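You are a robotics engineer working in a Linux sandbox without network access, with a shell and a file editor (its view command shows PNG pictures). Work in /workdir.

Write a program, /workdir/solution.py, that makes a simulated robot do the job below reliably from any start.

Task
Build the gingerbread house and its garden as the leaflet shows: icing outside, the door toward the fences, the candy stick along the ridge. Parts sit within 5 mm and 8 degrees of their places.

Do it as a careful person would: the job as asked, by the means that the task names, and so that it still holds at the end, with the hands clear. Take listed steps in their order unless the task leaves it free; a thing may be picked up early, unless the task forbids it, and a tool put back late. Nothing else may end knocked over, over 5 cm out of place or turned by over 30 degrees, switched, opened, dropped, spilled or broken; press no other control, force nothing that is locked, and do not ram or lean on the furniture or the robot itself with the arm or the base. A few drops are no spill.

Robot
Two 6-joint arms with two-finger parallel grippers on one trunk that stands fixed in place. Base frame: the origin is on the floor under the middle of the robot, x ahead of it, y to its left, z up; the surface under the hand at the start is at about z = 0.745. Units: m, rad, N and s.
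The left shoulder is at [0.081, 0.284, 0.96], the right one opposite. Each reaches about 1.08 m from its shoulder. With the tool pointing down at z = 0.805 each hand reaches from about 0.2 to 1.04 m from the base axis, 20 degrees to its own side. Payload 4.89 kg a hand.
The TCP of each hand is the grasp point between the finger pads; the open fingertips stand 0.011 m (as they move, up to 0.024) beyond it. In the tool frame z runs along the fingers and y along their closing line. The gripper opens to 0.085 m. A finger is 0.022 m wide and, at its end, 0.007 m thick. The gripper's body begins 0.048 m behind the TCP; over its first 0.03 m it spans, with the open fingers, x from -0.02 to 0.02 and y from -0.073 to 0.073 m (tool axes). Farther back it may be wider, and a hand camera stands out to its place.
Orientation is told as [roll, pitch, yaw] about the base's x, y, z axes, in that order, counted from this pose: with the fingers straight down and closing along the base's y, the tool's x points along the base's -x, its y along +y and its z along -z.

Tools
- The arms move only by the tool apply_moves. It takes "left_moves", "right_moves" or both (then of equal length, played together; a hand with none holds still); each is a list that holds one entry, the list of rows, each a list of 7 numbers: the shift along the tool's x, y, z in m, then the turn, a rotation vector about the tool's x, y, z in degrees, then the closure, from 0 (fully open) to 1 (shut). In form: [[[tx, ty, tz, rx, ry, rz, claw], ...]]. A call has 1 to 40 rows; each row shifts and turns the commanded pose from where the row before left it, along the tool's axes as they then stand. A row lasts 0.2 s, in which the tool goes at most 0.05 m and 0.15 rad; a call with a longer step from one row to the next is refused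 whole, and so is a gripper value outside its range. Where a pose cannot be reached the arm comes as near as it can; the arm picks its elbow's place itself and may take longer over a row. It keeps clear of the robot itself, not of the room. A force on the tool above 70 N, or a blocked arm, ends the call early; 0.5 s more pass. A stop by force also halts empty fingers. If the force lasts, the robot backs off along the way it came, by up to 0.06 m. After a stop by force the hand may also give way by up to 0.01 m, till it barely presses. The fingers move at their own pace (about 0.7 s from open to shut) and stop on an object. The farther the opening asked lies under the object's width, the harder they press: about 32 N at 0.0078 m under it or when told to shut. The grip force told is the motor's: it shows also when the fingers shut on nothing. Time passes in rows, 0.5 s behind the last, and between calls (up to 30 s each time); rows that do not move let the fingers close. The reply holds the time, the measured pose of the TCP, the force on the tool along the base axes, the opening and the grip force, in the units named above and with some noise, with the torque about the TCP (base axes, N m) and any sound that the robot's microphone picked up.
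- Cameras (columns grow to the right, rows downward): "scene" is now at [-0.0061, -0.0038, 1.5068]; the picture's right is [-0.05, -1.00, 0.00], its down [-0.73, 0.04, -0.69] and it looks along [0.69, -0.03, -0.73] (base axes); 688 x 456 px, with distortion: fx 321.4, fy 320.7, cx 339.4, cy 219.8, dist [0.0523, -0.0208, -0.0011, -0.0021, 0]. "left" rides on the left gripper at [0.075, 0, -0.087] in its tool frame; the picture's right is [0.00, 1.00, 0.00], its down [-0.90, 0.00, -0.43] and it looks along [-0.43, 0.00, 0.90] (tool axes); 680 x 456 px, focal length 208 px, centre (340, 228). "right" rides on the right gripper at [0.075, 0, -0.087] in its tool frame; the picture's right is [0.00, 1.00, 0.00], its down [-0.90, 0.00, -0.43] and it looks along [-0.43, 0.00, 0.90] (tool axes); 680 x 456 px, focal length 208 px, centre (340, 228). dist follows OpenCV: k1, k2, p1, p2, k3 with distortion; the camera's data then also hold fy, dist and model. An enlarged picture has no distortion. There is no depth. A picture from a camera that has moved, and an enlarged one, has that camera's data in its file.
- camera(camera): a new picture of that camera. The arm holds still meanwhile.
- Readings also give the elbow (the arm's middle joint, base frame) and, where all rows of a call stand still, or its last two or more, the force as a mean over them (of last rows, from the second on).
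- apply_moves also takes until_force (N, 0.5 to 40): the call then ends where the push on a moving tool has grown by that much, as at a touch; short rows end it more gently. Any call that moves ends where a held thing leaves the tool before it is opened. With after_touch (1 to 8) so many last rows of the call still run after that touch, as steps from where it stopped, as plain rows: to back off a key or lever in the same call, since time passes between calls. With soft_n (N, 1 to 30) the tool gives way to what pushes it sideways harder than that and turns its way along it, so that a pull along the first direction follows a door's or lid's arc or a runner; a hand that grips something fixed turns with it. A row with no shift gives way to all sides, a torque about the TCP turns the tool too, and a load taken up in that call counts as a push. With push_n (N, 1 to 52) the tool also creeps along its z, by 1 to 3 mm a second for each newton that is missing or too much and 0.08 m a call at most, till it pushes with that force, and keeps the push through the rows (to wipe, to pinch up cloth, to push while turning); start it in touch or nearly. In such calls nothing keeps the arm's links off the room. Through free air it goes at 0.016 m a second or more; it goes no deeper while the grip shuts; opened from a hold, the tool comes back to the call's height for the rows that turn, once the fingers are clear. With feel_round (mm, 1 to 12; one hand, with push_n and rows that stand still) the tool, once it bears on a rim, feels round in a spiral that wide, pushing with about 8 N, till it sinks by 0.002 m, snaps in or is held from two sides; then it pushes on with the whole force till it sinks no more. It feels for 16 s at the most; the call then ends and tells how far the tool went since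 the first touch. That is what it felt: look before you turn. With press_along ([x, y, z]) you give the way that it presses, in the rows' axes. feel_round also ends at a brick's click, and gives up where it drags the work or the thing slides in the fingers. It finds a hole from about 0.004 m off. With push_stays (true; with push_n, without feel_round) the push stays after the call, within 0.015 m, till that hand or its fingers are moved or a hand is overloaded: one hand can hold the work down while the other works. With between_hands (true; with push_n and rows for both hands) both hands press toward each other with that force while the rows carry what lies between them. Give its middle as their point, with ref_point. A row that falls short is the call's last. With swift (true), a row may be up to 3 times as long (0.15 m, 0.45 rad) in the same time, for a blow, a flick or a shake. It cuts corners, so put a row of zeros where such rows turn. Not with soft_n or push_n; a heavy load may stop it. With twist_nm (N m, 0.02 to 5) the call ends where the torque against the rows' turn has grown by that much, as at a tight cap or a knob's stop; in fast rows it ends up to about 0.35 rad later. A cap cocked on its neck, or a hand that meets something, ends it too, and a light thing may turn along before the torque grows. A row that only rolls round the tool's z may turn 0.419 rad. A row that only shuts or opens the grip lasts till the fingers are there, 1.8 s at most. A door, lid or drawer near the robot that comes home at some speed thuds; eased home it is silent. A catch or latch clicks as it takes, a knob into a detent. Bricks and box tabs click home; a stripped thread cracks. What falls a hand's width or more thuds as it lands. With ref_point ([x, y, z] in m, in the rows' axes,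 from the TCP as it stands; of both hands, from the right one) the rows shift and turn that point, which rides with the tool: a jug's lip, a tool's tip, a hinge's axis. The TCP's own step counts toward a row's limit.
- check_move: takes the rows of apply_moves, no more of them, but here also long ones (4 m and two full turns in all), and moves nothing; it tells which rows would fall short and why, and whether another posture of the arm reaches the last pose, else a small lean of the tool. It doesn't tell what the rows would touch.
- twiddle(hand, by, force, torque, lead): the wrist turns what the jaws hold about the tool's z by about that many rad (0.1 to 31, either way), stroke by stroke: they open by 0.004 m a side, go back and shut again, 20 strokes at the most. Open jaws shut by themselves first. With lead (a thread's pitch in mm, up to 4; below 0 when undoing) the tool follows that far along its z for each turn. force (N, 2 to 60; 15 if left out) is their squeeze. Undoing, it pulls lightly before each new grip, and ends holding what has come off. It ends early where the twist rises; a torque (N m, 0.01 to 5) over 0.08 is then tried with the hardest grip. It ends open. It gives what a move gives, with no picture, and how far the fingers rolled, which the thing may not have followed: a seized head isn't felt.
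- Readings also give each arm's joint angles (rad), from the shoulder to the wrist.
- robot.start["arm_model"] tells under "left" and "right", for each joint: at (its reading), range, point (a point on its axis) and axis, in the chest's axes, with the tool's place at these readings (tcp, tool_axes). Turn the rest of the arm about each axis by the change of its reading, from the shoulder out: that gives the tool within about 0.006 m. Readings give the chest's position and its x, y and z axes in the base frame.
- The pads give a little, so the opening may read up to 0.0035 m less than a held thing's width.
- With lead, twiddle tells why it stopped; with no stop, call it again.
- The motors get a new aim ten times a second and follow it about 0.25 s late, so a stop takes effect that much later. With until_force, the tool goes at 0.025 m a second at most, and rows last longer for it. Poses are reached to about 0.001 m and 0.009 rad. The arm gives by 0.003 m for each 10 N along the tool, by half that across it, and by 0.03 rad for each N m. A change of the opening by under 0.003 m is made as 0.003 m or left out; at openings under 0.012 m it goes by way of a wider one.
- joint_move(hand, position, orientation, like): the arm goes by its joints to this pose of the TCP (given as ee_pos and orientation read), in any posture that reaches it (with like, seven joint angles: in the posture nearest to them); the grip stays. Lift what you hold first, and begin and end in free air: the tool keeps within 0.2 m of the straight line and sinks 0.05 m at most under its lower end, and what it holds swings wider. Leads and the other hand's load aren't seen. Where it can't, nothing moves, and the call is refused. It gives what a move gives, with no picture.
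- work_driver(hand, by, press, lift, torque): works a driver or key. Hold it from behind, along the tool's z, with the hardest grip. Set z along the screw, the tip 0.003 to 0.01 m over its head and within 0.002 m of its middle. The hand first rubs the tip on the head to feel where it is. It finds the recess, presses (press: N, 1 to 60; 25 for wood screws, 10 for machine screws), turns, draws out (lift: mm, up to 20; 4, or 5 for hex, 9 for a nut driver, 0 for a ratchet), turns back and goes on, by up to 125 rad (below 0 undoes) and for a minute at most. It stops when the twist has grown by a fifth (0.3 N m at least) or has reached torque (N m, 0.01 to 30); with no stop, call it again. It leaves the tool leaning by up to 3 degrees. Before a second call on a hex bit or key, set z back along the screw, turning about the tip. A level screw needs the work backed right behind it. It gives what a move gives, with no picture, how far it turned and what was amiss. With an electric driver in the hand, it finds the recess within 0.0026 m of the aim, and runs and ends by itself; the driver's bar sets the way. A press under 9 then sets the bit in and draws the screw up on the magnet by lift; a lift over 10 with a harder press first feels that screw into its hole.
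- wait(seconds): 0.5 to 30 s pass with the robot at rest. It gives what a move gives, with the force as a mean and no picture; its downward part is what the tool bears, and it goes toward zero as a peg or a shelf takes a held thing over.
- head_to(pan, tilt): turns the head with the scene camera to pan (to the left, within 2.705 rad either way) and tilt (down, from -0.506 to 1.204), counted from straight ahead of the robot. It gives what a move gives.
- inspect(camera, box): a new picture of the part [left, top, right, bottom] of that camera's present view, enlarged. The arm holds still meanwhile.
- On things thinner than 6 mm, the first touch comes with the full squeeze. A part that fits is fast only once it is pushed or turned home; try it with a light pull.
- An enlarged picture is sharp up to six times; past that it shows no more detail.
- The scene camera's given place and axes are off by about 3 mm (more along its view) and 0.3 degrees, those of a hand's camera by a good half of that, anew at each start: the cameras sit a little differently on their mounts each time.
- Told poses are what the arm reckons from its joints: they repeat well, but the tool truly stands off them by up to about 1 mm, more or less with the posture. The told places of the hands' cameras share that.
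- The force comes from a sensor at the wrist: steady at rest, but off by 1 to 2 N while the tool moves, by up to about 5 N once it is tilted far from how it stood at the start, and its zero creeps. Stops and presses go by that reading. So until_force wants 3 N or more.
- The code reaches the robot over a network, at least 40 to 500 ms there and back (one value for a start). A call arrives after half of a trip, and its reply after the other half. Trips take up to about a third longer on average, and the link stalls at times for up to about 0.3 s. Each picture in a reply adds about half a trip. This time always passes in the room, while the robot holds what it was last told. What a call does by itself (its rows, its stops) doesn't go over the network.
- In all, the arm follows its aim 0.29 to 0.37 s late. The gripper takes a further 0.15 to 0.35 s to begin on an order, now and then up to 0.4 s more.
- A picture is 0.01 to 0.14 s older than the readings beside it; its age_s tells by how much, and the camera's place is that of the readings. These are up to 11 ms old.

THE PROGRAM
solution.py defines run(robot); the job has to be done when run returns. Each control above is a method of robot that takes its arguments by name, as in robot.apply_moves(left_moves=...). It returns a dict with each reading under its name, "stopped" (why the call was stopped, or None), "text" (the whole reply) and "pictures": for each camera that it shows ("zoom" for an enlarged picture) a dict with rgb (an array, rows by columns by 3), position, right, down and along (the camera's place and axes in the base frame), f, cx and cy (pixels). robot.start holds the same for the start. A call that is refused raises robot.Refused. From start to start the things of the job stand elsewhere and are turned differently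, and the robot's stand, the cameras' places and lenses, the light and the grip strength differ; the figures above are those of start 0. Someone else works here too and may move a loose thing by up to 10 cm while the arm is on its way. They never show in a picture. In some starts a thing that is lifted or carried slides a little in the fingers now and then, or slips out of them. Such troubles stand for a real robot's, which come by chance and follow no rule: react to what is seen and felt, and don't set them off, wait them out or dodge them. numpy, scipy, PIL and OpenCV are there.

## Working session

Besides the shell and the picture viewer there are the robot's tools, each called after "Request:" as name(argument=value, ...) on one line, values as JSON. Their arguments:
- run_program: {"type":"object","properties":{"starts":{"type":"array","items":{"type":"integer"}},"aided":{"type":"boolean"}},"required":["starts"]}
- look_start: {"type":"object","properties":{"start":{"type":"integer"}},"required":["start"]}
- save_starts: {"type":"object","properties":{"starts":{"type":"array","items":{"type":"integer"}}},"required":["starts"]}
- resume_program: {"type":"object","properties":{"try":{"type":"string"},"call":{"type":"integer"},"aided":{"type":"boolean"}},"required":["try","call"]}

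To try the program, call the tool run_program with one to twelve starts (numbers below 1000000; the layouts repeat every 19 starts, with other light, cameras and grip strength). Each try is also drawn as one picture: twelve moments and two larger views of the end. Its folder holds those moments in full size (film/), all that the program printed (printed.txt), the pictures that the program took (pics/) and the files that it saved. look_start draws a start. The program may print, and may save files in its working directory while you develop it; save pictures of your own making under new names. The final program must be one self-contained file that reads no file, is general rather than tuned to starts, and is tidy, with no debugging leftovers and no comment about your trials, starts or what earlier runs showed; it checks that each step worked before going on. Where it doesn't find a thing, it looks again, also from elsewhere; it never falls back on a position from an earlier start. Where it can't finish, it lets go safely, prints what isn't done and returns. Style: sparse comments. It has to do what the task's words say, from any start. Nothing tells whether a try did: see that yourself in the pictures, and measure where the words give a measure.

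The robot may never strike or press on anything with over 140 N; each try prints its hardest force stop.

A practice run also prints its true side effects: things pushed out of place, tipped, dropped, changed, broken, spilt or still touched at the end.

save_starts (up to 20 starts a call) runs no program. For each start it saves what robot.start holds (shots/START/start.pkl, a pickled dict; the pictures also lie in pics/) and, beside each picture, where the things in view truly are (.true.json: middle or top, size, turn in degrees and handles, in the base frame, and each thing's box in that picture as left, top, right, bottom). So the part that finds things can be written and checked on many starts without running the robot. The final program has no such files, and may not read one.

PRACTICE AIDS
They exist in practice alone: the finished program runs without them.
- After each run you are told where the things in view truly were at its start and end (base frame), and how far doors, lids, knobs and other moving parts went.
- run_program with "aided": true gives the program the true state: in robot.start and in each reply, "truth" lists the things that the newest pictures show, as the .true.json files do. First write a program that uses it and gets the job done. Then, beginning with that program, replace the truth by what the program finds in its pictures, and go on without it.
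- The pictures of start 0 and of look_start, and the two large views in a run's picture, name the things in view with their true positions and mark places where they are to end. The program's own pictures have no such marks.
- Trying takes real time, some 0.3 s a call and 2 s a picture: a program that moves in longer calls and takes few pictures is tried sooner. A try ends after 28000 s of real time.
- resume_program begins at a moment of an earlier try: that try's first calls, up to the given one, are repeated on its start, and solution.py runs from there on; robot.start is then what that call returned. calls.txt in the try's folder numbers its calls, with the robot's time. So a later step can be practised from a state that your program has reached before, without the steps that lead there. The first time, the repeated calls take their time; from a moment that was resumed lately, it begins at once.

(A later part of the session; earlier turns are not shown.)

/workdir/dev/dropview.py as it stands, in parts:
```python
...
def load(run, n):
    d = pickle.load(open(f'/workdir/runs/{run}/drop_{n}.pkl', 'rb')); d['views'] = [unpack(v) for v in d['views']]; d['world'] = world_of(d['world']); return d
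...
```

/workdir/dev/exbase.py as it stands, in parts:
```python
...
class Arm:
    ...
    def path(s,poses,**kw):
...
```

```bash
cd /workdir && cmp solution.py dev/final_solution.py && echo same && python3 -m py_compile solution.py && wc -l solution.py && grep -nE "open\(|truth|DEV|pickle|imwrite|np\.save" solution.py; ls runs | tail -14; ls runs/039_start145; cat /tmp/chk.py 2>/dev/null | head -80; for d in runs/039_*; do echo "== $d"; tail -n 4 $d/printed.txt; done
```

```text
same
2098 solution.py
038_start132
038_start137
039_start138
039_start139
039_start140
039_start141
039_start142
039_start143
039_start144
039_start145
039_start146
039_start152
039_start153
039_start156
calls.txt
film
film.png
pics
printed.txt
solution.py
import numpy as np
D={126:(.725,-.107,-177,.693,-.145,.762,-.142,.727,-.142),127:(.716,-.121,-3,.685,-.082,.753,-.087,.719,-.085),128:(.757,-.158,-90,.794,-.192,.794,-.123,.792,-.158),
129:(.702,-.057,3,.665,-.022,.734,-.018,.7,-.021),130:(.694,-.019,-90,.73,-.053,.73,.016,.728,-.018),131:(.725,-.05,-90,.762,-.084,.762,-.016,.76,-.05),
132:(.687,-.016,-89,.724,-.049,.723,.02,.721,-.015),133:(.751,-.052,-98,.782,-.09,.793,-.022,.785,-.056),134:(.701,-.058,-93,.736,-.093,.738,-.025,.736,-.059),
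136:(.742,-.105,93,.708,-.142,.703,-.073,.706,-.107),154:(.733,-.051,-90,.769,-.085,.77,-.016,.769,-.051)}
for k,d in D.items():
    a=np.radians(d[2]); R=np.array([[np.cos(a),-np.sin(a)],[np.sin(a),np.cos(a)]])
    print(k,((np.reshape(d[3:],(3,2))-d[:2])@R*1000).round(1).tolist())
== runs/039_start138
== runs/039_start139
== runs/039_start140
== runs/039_start141
== runs/039_start142
== runs/039_start143
Looking again: there is no room for the fingers.
== runs/039_start144
== runs/039_start145
Looking again: a candy slipped out of the fingers.
== runs/039_start146
== runs/039_start152
== runs/039_start153
== runs/039_start156
```

View /workdir/runs/039_start145/film.png

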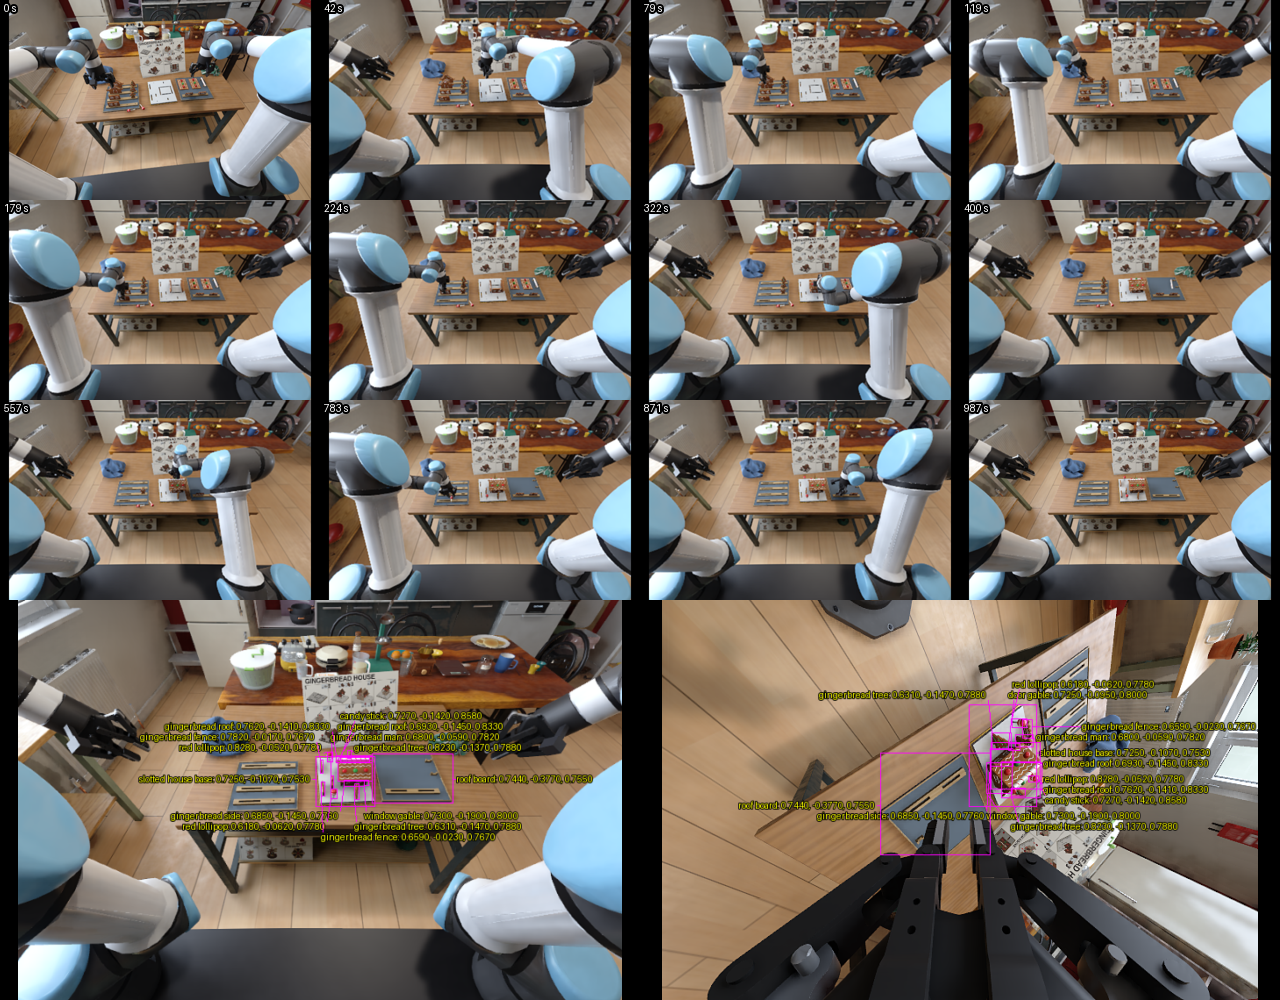

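```bash
cd /workdir && cmp solution.py runs/039_start145/solution.py && echo "tested file == final file"; grep -nE "#" solution.py | head -40
```

```text
tested file == final file
20:# ---------------------------------------------------------------- poses
88:# ---------------------------------------------------------------- the kit (sizes in mm)
195:# Directions in (r, g, b) in which each colour stands out from what is around it.
238:# The leaflet's steps: kind, marking, place on the base. Icing is on a part's -y face, and
239:# the base's -y side is the one with the fences. All boards have z = 0 at FLOOR.
291:# ---------------------------------------------------------------- the gripper (tool axes)
328:# ---------------------------------------------------------------- fitting shapes to pictures
472:    # A rounded edge shows where the line of sight grazes it, or at the middle of its rounding.
706:# ---------------------------------------------------------------- an arm
868:# ---------------------------------------------------------------- what stands where
876:# The colours that give loose parts away; for each, the least width of a blob and its least and most area in mm.
1207:# ---------------------------------------------------------------- grasps and ways
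1266:    # On a lying lollipop, x runs along the stick toward its end.
1681:# ---------------------------------------------------------------- the work
```

```bash
cd /workdir && sed -n 236,262p solution.py; grep -n "def run" -A45 solution.py | tail -60; ls runs/039_start145/pics | tail -8; ls runs/039_start145/film
```

```text
# The leaflet's steps: kind, marking, place on the base. Icing is on a part's -y face, and
# the base's -y side is the one with the fences. All boards have z = 0 at FLOOR.
STEPS = [
    [("gable", "door", at(0, -12.5, -2)), ("gable", "window", at(0, 82.5, -2, 180))],
    [("side", "windows", at(41.5, 35, -2, 90)), ("side", "windows", at(-41.5, 35, -2, -90))],
    [("roof", None, roof_place(1)), ("roof", None, roof_place(-1))],
    [("candy", None, at(0, 35, 107.5))],
    [("tree", None, at(96, 35, -2)), ("tree", None, at(-96, 35, -2))],
    [("man", None, at(42, -50, -2)), ("lollipop", None, at(105, -50, -2)), ("lollipop", None, at(-105, -50, -2))],
    [("fence", None, at(62, -87, -2)), ("fence", None, at(-62, -87, -2))],
]
SLOTS = {
    "base": [(kind, place) for step in STEPS for kind, _, place in step],
    "rack": [("gable", at(-50, 100)), ("gable", at(-50, 35)), ("side", at(-50, -30)), ("side", at(-50, -95)),
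             ("tree", at(85, 100)), ("tree", at(85, 35)), ("man", at(85, -30)),
             ("lollipop", at(40, -95)), ("lollipop", at(100, -95))],
    "tray": [("fence", at(-60, -90)), ("fence", at(45, -90)), ("candy", at(103, 45, 14))],
}
LEDGES = [("candy", roof_place(side) @ at(-13.7, 0, 13)) for side in (1, -1)]
RAILS = {"rack": [(-109.5, 118, y - 12, y + 12) for y in (-95, -30, 35, 100)], "tray": [(-110, 95, -102, -78)]}


def slot_marks(slots, colour, play):
    marks = []
    for kind, place in slots:
2097:def run(robot):
2098-    Builder(robot).build()
646_zoom.json
646_zoom.png
647_zoom.json
647_zoom.png
648_zoom.json
648_zoom.png
649_zoom.json
649_zoom.png
00_0s.png
01_42s.png
02_79s.png
03_119s.png
04_179s.png
05_224s.png
06_322s.png
07_400s.png
08_557s.png
09_783s.png
10_871s.png
11_987s.png
```

```bash
cd /workdir && sed -n 1681,2098p solution.py | grep -nE "def " ; sed -n '/def build/,/^def run/p' solution.py; head -5 runs/039_start145/calls.txt; cat runs/039_start145/pics/649_zoom.json; ls runs/039_start145/pics/*.png | sed 's/.*_//' | sort | uniq -c
```

```text
10:    def __init__(self, robot):
20:    def base(self):
23:    def travel(self, arm, T, stop=None, alone=False, **options):
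39:    def check_grip(self, arm, trouble=Trouble):
47:    def park(self, arms):
55:    def look_over(self, arm, points, height, spin=0):
62:    def nearest_arm(self, point):
65:    def overview(self):
70:    def calibrate(self):
84:        def adopt(true):
112:    def watch(self, points, arm=None):
120:    def survey(self):
132:    def search(self, kind):
149:    def study(self, part):
166:    def measure(self, arm, points, board):
177:    def recheck(self, arm, part):
185:    def approach(self, plan):
202:    def push(self, plan):
214:    def fetch(self, plan):
231:    def sight(self, arm, place, unhidden=False):
263:    def hover(self, arm, place, stop):
271:    def seat(self, arm, pose, drops):
280:    def insert(self, arm, place):
282:        def height():
304:    def lay(self, arm, place):
313:    def put(self, plan):
333:    def set_down(self, arm):
341:        def low_point():
356:    def next_plan(self):
370:    def carry_out(self, plan):
379:    def advance(self):
402:    def build(self):
417:def run(robot):
    def build(self):
        while self.patience > 0:
            self.patience -= 1
            try:
                if self.advance():
                    return
            except (Trouble, ValueError, self.robot.Refused) as trouble:
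                print(f"Looking again: {trouble}.")
        with suppress(Trouble, self.robot.Refused):
            for arm in [arm for arm in self.arms if arm.load]:
                self.set_down(arm)
            self.park(self.arms)
        print("Not done:", ", ".join(goal[0] for goal in self.world.unfilled()) or "the last look at the whole")


def run(robot):
1 2.2 s apply_moves
2 4.3 s apply_moves
3 5.5 s head_to
4 5.5 s camera
5 5.6 s inspect
{"position": [0.399, -0.4475, 1.1749], "right": [0.3734, 0.7629, 0.5277], "down": [0.7103, -0.601, 0.3663], "along": [0.5966, 0.2381, -0.7664], "f": 764.5, "cx": 132.3, "cy": 415.5, "age_s": 0.114}      1 left.png
      1 right.png
      2 scene.png
    295 zoom.png
```

```bash
cd /workdir && sed -n '/def advance/,/def build/p' solution.py; sed -n '/def survey/,/def search/p' solution.py; cat > /tmp/last.py <<'E'
import glob,os,sys
from PIL import Image, ImageDraw
fs=sorted(glob.glob('/workdir/runs/039_start145/pics/*_zoom.png'))[-12:]
W=Image.new('RGB',(1600,900))
for i,f in enumerate(fs):
    im=Image.open(f).convert('RGB'); im.thumbnail((400,300)); ImageDraw.Draw(im).text((4,4),os.path.basename(f),fill='yellow'); W.paste(im,(i%4*400,i//4*300))
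W.save('/tmp/last145.png')
E
python3 /tmp/last.py
```

```text
    def advance(self):
        """Looks over the table, then builds on; tells whether it had found everything in its place."""
        for arm in self.arms:
            self.check_grip(arm)
        if not self.planner:
            self.calibrate()
        self.survey()
        if not self.world.open_goals():
            return True
        while self.patience > 0:
            plan = self.next_plan()
            if not self.world.open_goals():
                break
            if not plan:
                self.patience -= 3
                raise Trouble("no part was found that can be moved on")
            self.patience -= 0.5
            self.carry_out(plan)
            placed = sum(bool(part.goal) for part in self.world.parts)
            if placed > self.most:
                self.patience, self.most = PATIENCE, placed
        return False

    def build(self):
    def survey(self):
        """Looks over the table with the arms aside."""
        self.park(self.arms)
        world, held = self.world, [arm.load for arm in self.arms]
        whole, *tiles = self.overview()
        sides = self.watch(np.vstack([self.base.corners, around(self.base.middle, 0.05, TABLE, TABLE + 0.12)]))
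        lost = [name for name, board in world.boards.items()
                if not world.track(tiles, board, 2, sides * (name == "base"))]
        world.find_boards([whole, *tiles], lost)
        world.review(tiles + sides, held)
        world.find_parts(tiles + sides)

    def search(self, kind):
```

View /tmp/last145.png

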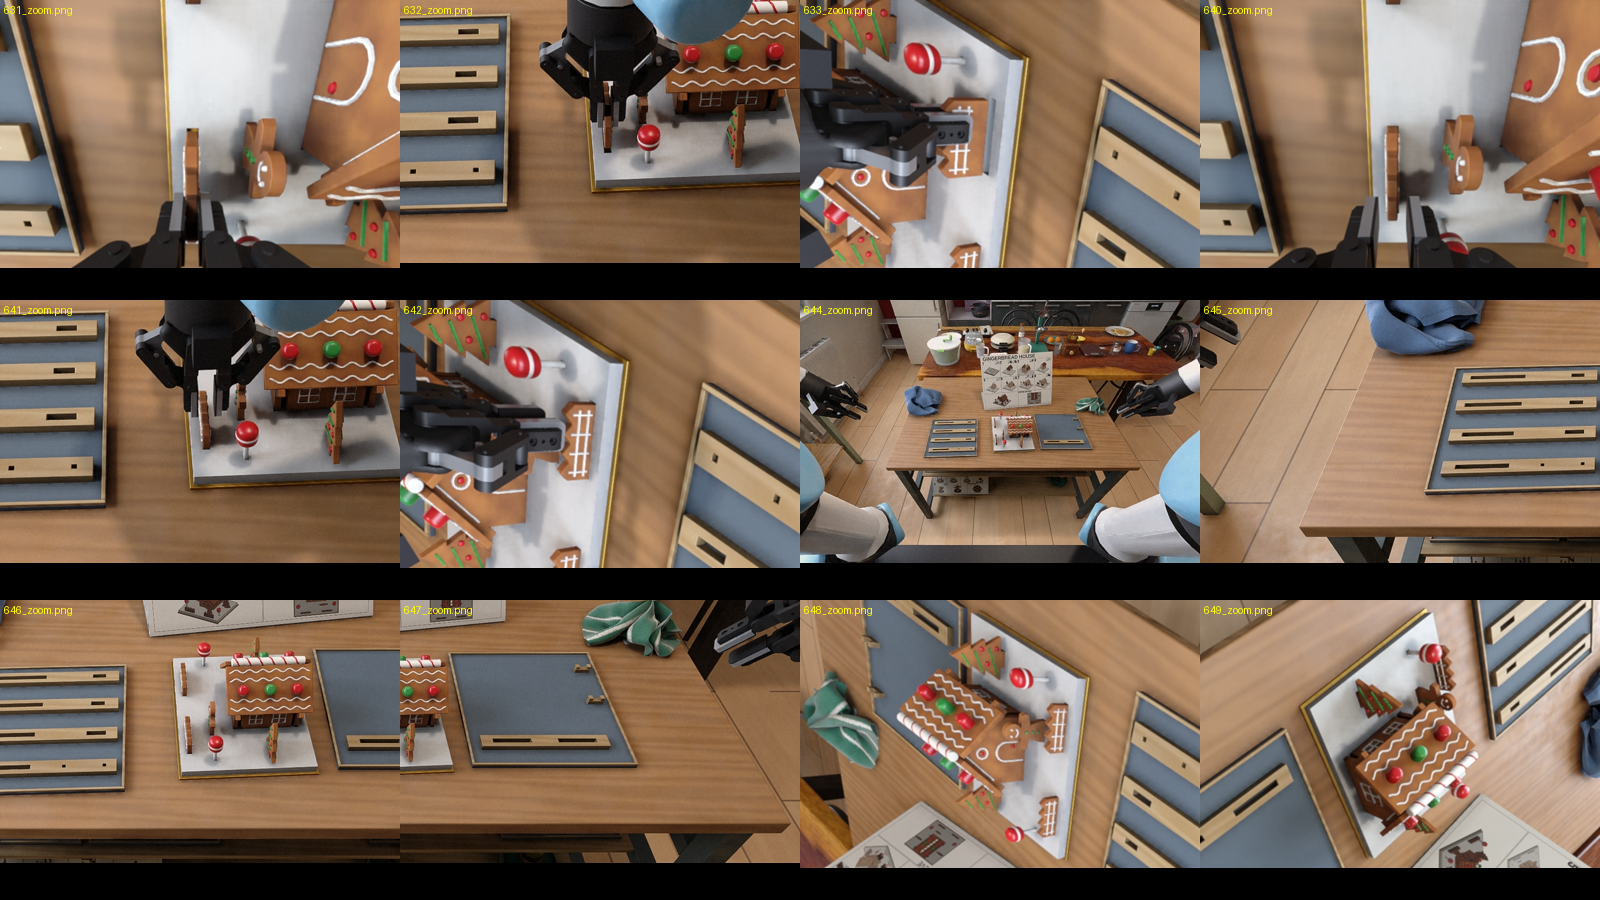

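```bash
cd /workdir && cat > /tmp/mid.py <<'E'
import glob,os,sys
from PIL import Image, ImageDraw
fs=[f for f in sorted(glob.glob('/workdir/runs/039_start%s/pics/*_zoom.png'%sys.argv[1])) if int(sys.argv[2])<=int(os.path.basename(f)[:3])<=int(sys.argv[3])][:48]
W=Image.new('RGB',(1920,1080))
for i,f in enumerate(fs):
    im=Image.open(f).convert('RGB'); im.thumbnail((240,180)); ImageDraw.Draw(im).text((4,4),os.path.basename(f),fill='yellow'); W.paste(im,(i%8*240,i//8*180))
W.save('/tmp/mid.png')
E
python3 /tmp/mid.py 145 140 250; for d in runs/039_*; do echo $d $(wc -l < $d/calls.txt); done; sed -n '/def put/,/def set_down/p' solution.py
```

```text
runs/039_start138 543
runs/039_start139 617
runs/039_start140 539
runs/039_start141 537
runs/039_start142 558
runs/039_start143 580
runs/039_start144 521
runs/039_start145 598
runs/039_start146 546
runs/039_start152 559
runs/039_start153 555
runs/039_start156 565
    def put(self, plan):
        arm, part, place, world = plan.arm, plan.part, plan.place, self.world
        if not self.hover(arm, place, "low"):
            self.hover(arm, place, "high")
        if place.depth:
            self.insert(arm, place)
        else:
            self.lay(arm, place)
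        part.pose, part.studied = place.pose, False
        arm.release()
        arm.rise(rise_over(part, arm.grasp), 0.008, way_out(arm.pose))
        views = self.measure(arm, part.corners, place.board)
        seen = part.refit(views, world.others(part), [part.expect(*error).error for error in ((0.8, 1), (3, 5))])
        if not seen:
            world.forget(part)
            raise Mishap(f"a {part.kind} did not stay where it was put")
        world.sort_out(views)
        if part.sits_at(place.pose):
            part.board, part.studied = place.board if place.depth or place.final else None, not part.plain

    def set_down(self, arm):
```

View /tmp/mid.png

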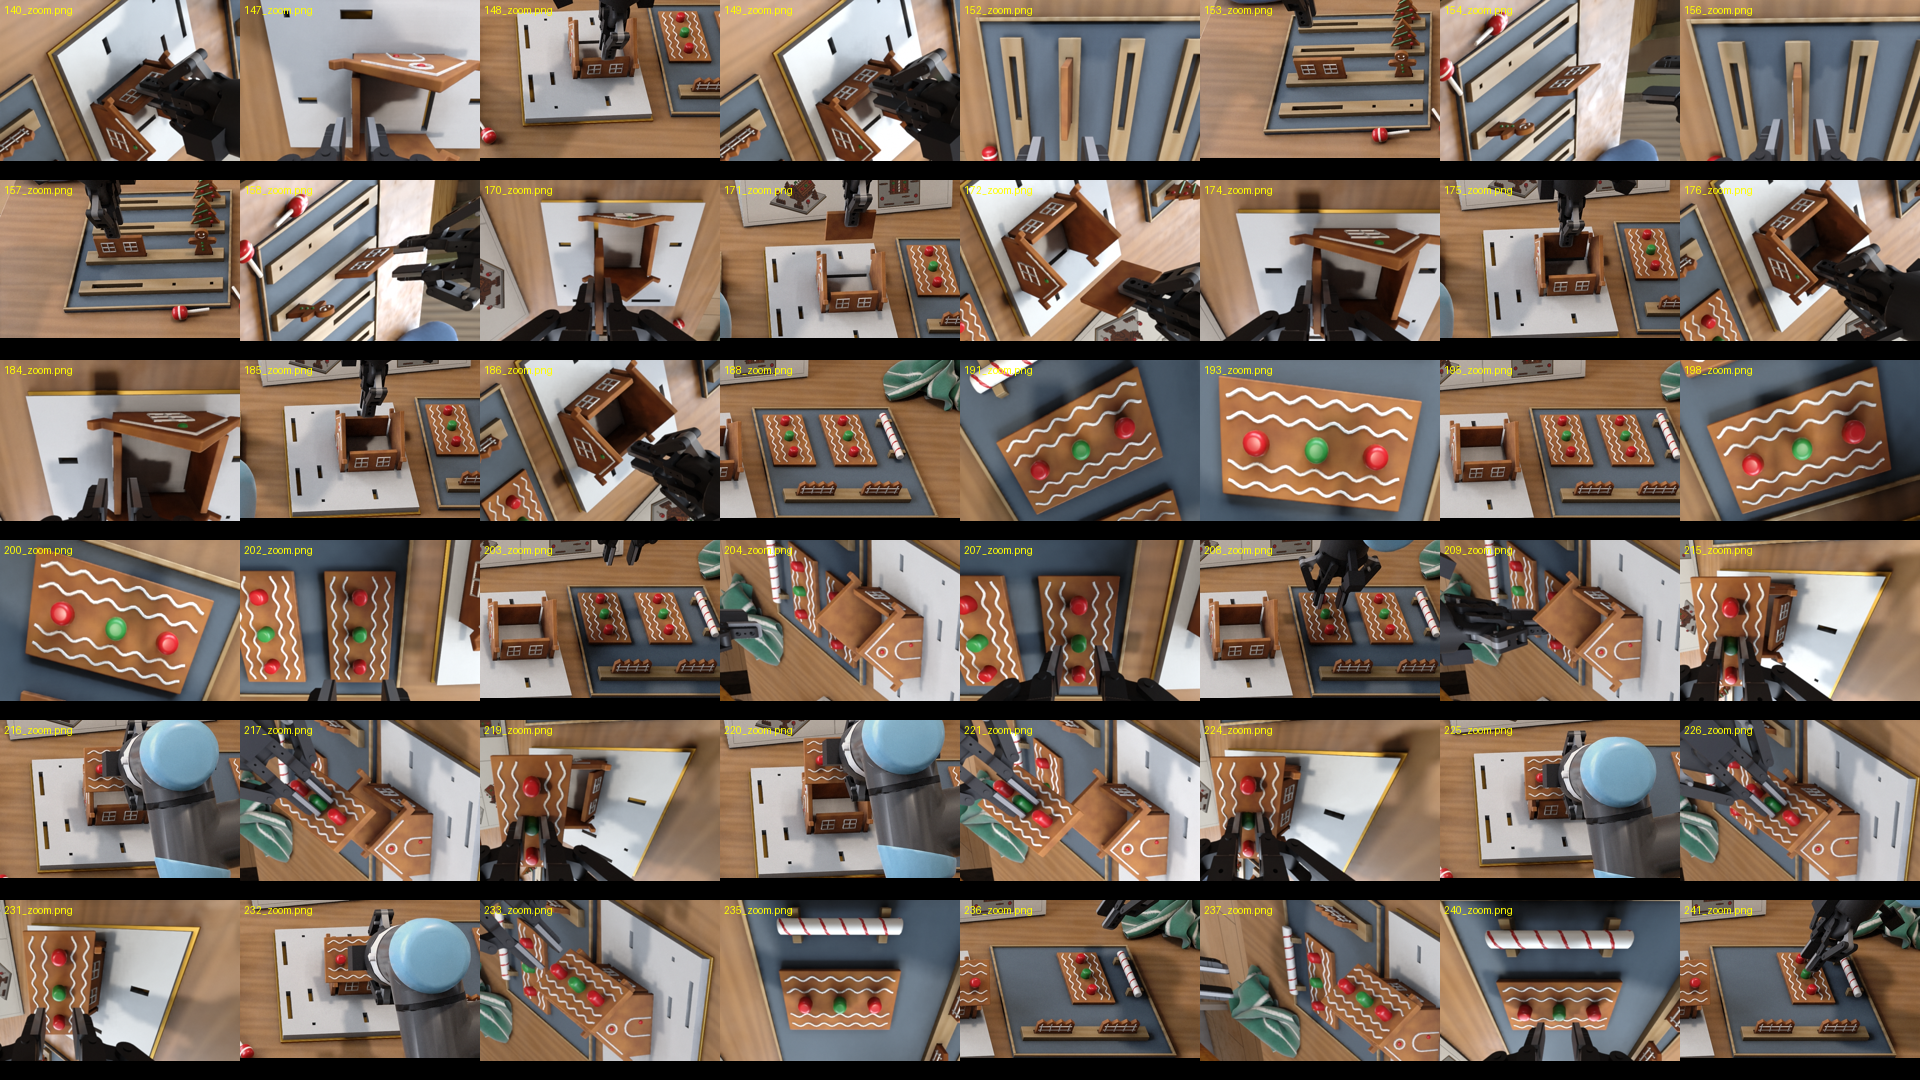

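```bash
cd /workdir && cat > /tmp/all.py <<'E'
import glob,os,json
from PIL import Image, ImageDraw
ds=sorted(glob.glob('/workdir/runs/039_*'))
for half in (0,1):
    W=Image.new('RGB',(1920,6*170))
    for r,d in enumerate(ds[half*6:half*6+6]):
        fs=[]
        for f in sorted(glob.glob(d+'/pics/*_zoom.png')):
            n=int(os.path.basename(f)[:3])
            if 165<=n<=260 and json.load(open(f[:-3]+'json'))['position'][2]>1.4: fs.append(f)
        for i,f in enumerate(fs[:8]):
            im=Image.open(f).convert('RGB'); im.thumbnail((240,170)); ImageDraw.Draw(im).text((4,4),d[-3:]+' '+os.path.basename(f)[:3],fill='yellow'); W.paste(im,(i*240,r*170))
    W.save('/tmp/all%d.png'%half)
E
python3 /tmp/all.py
```

```text
(no output)
```

View /tmp/all0.png

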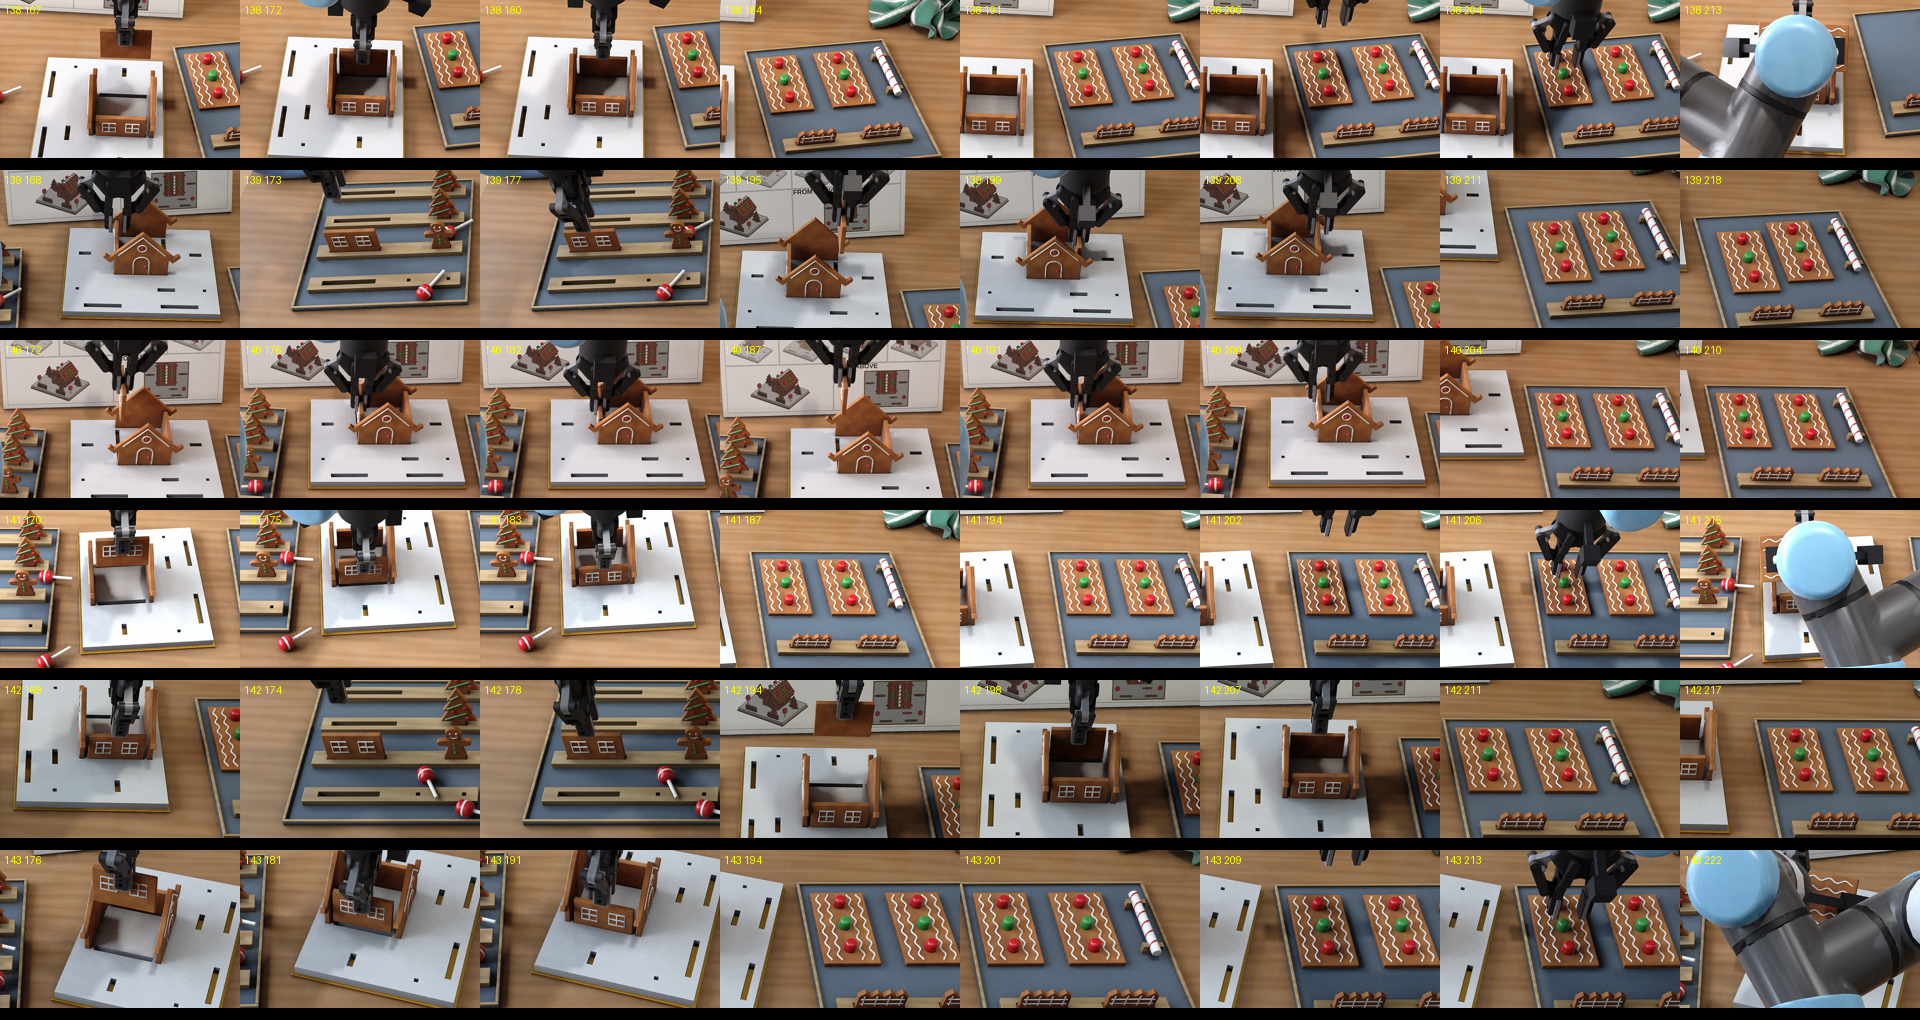

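View /tmp/all1.png

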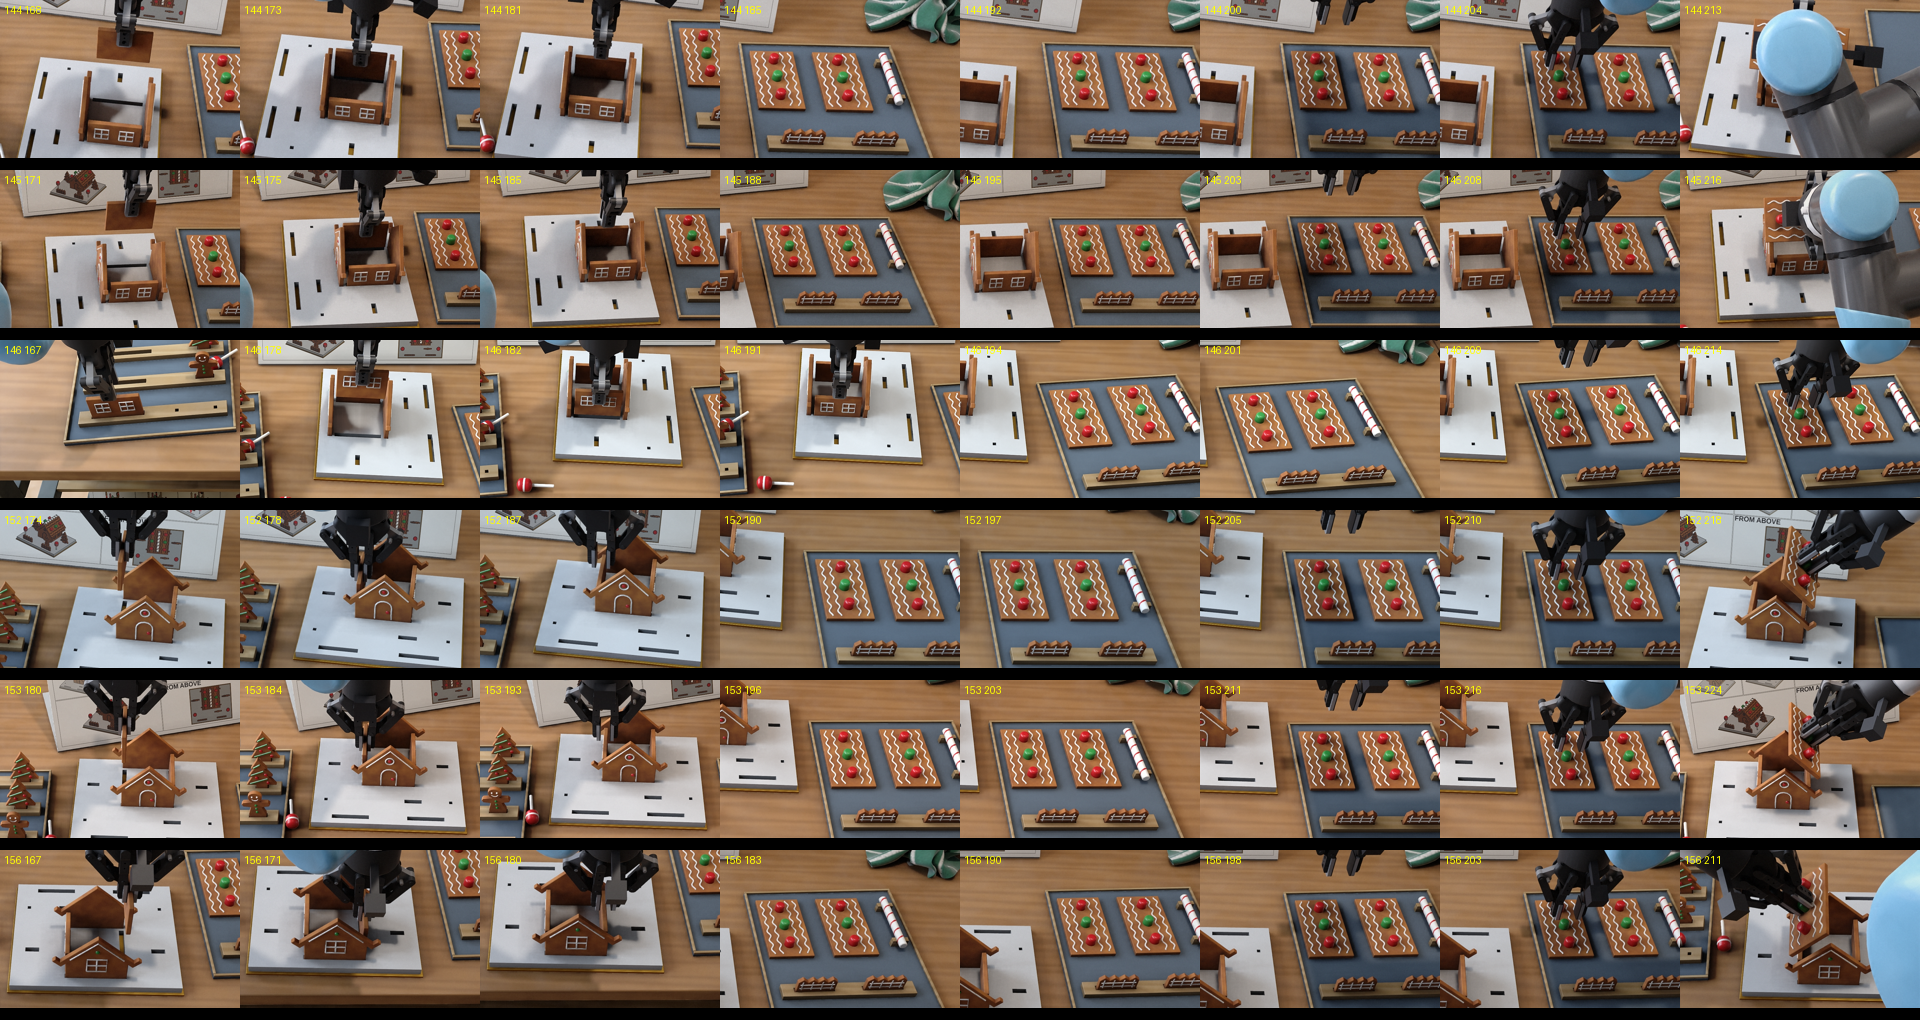

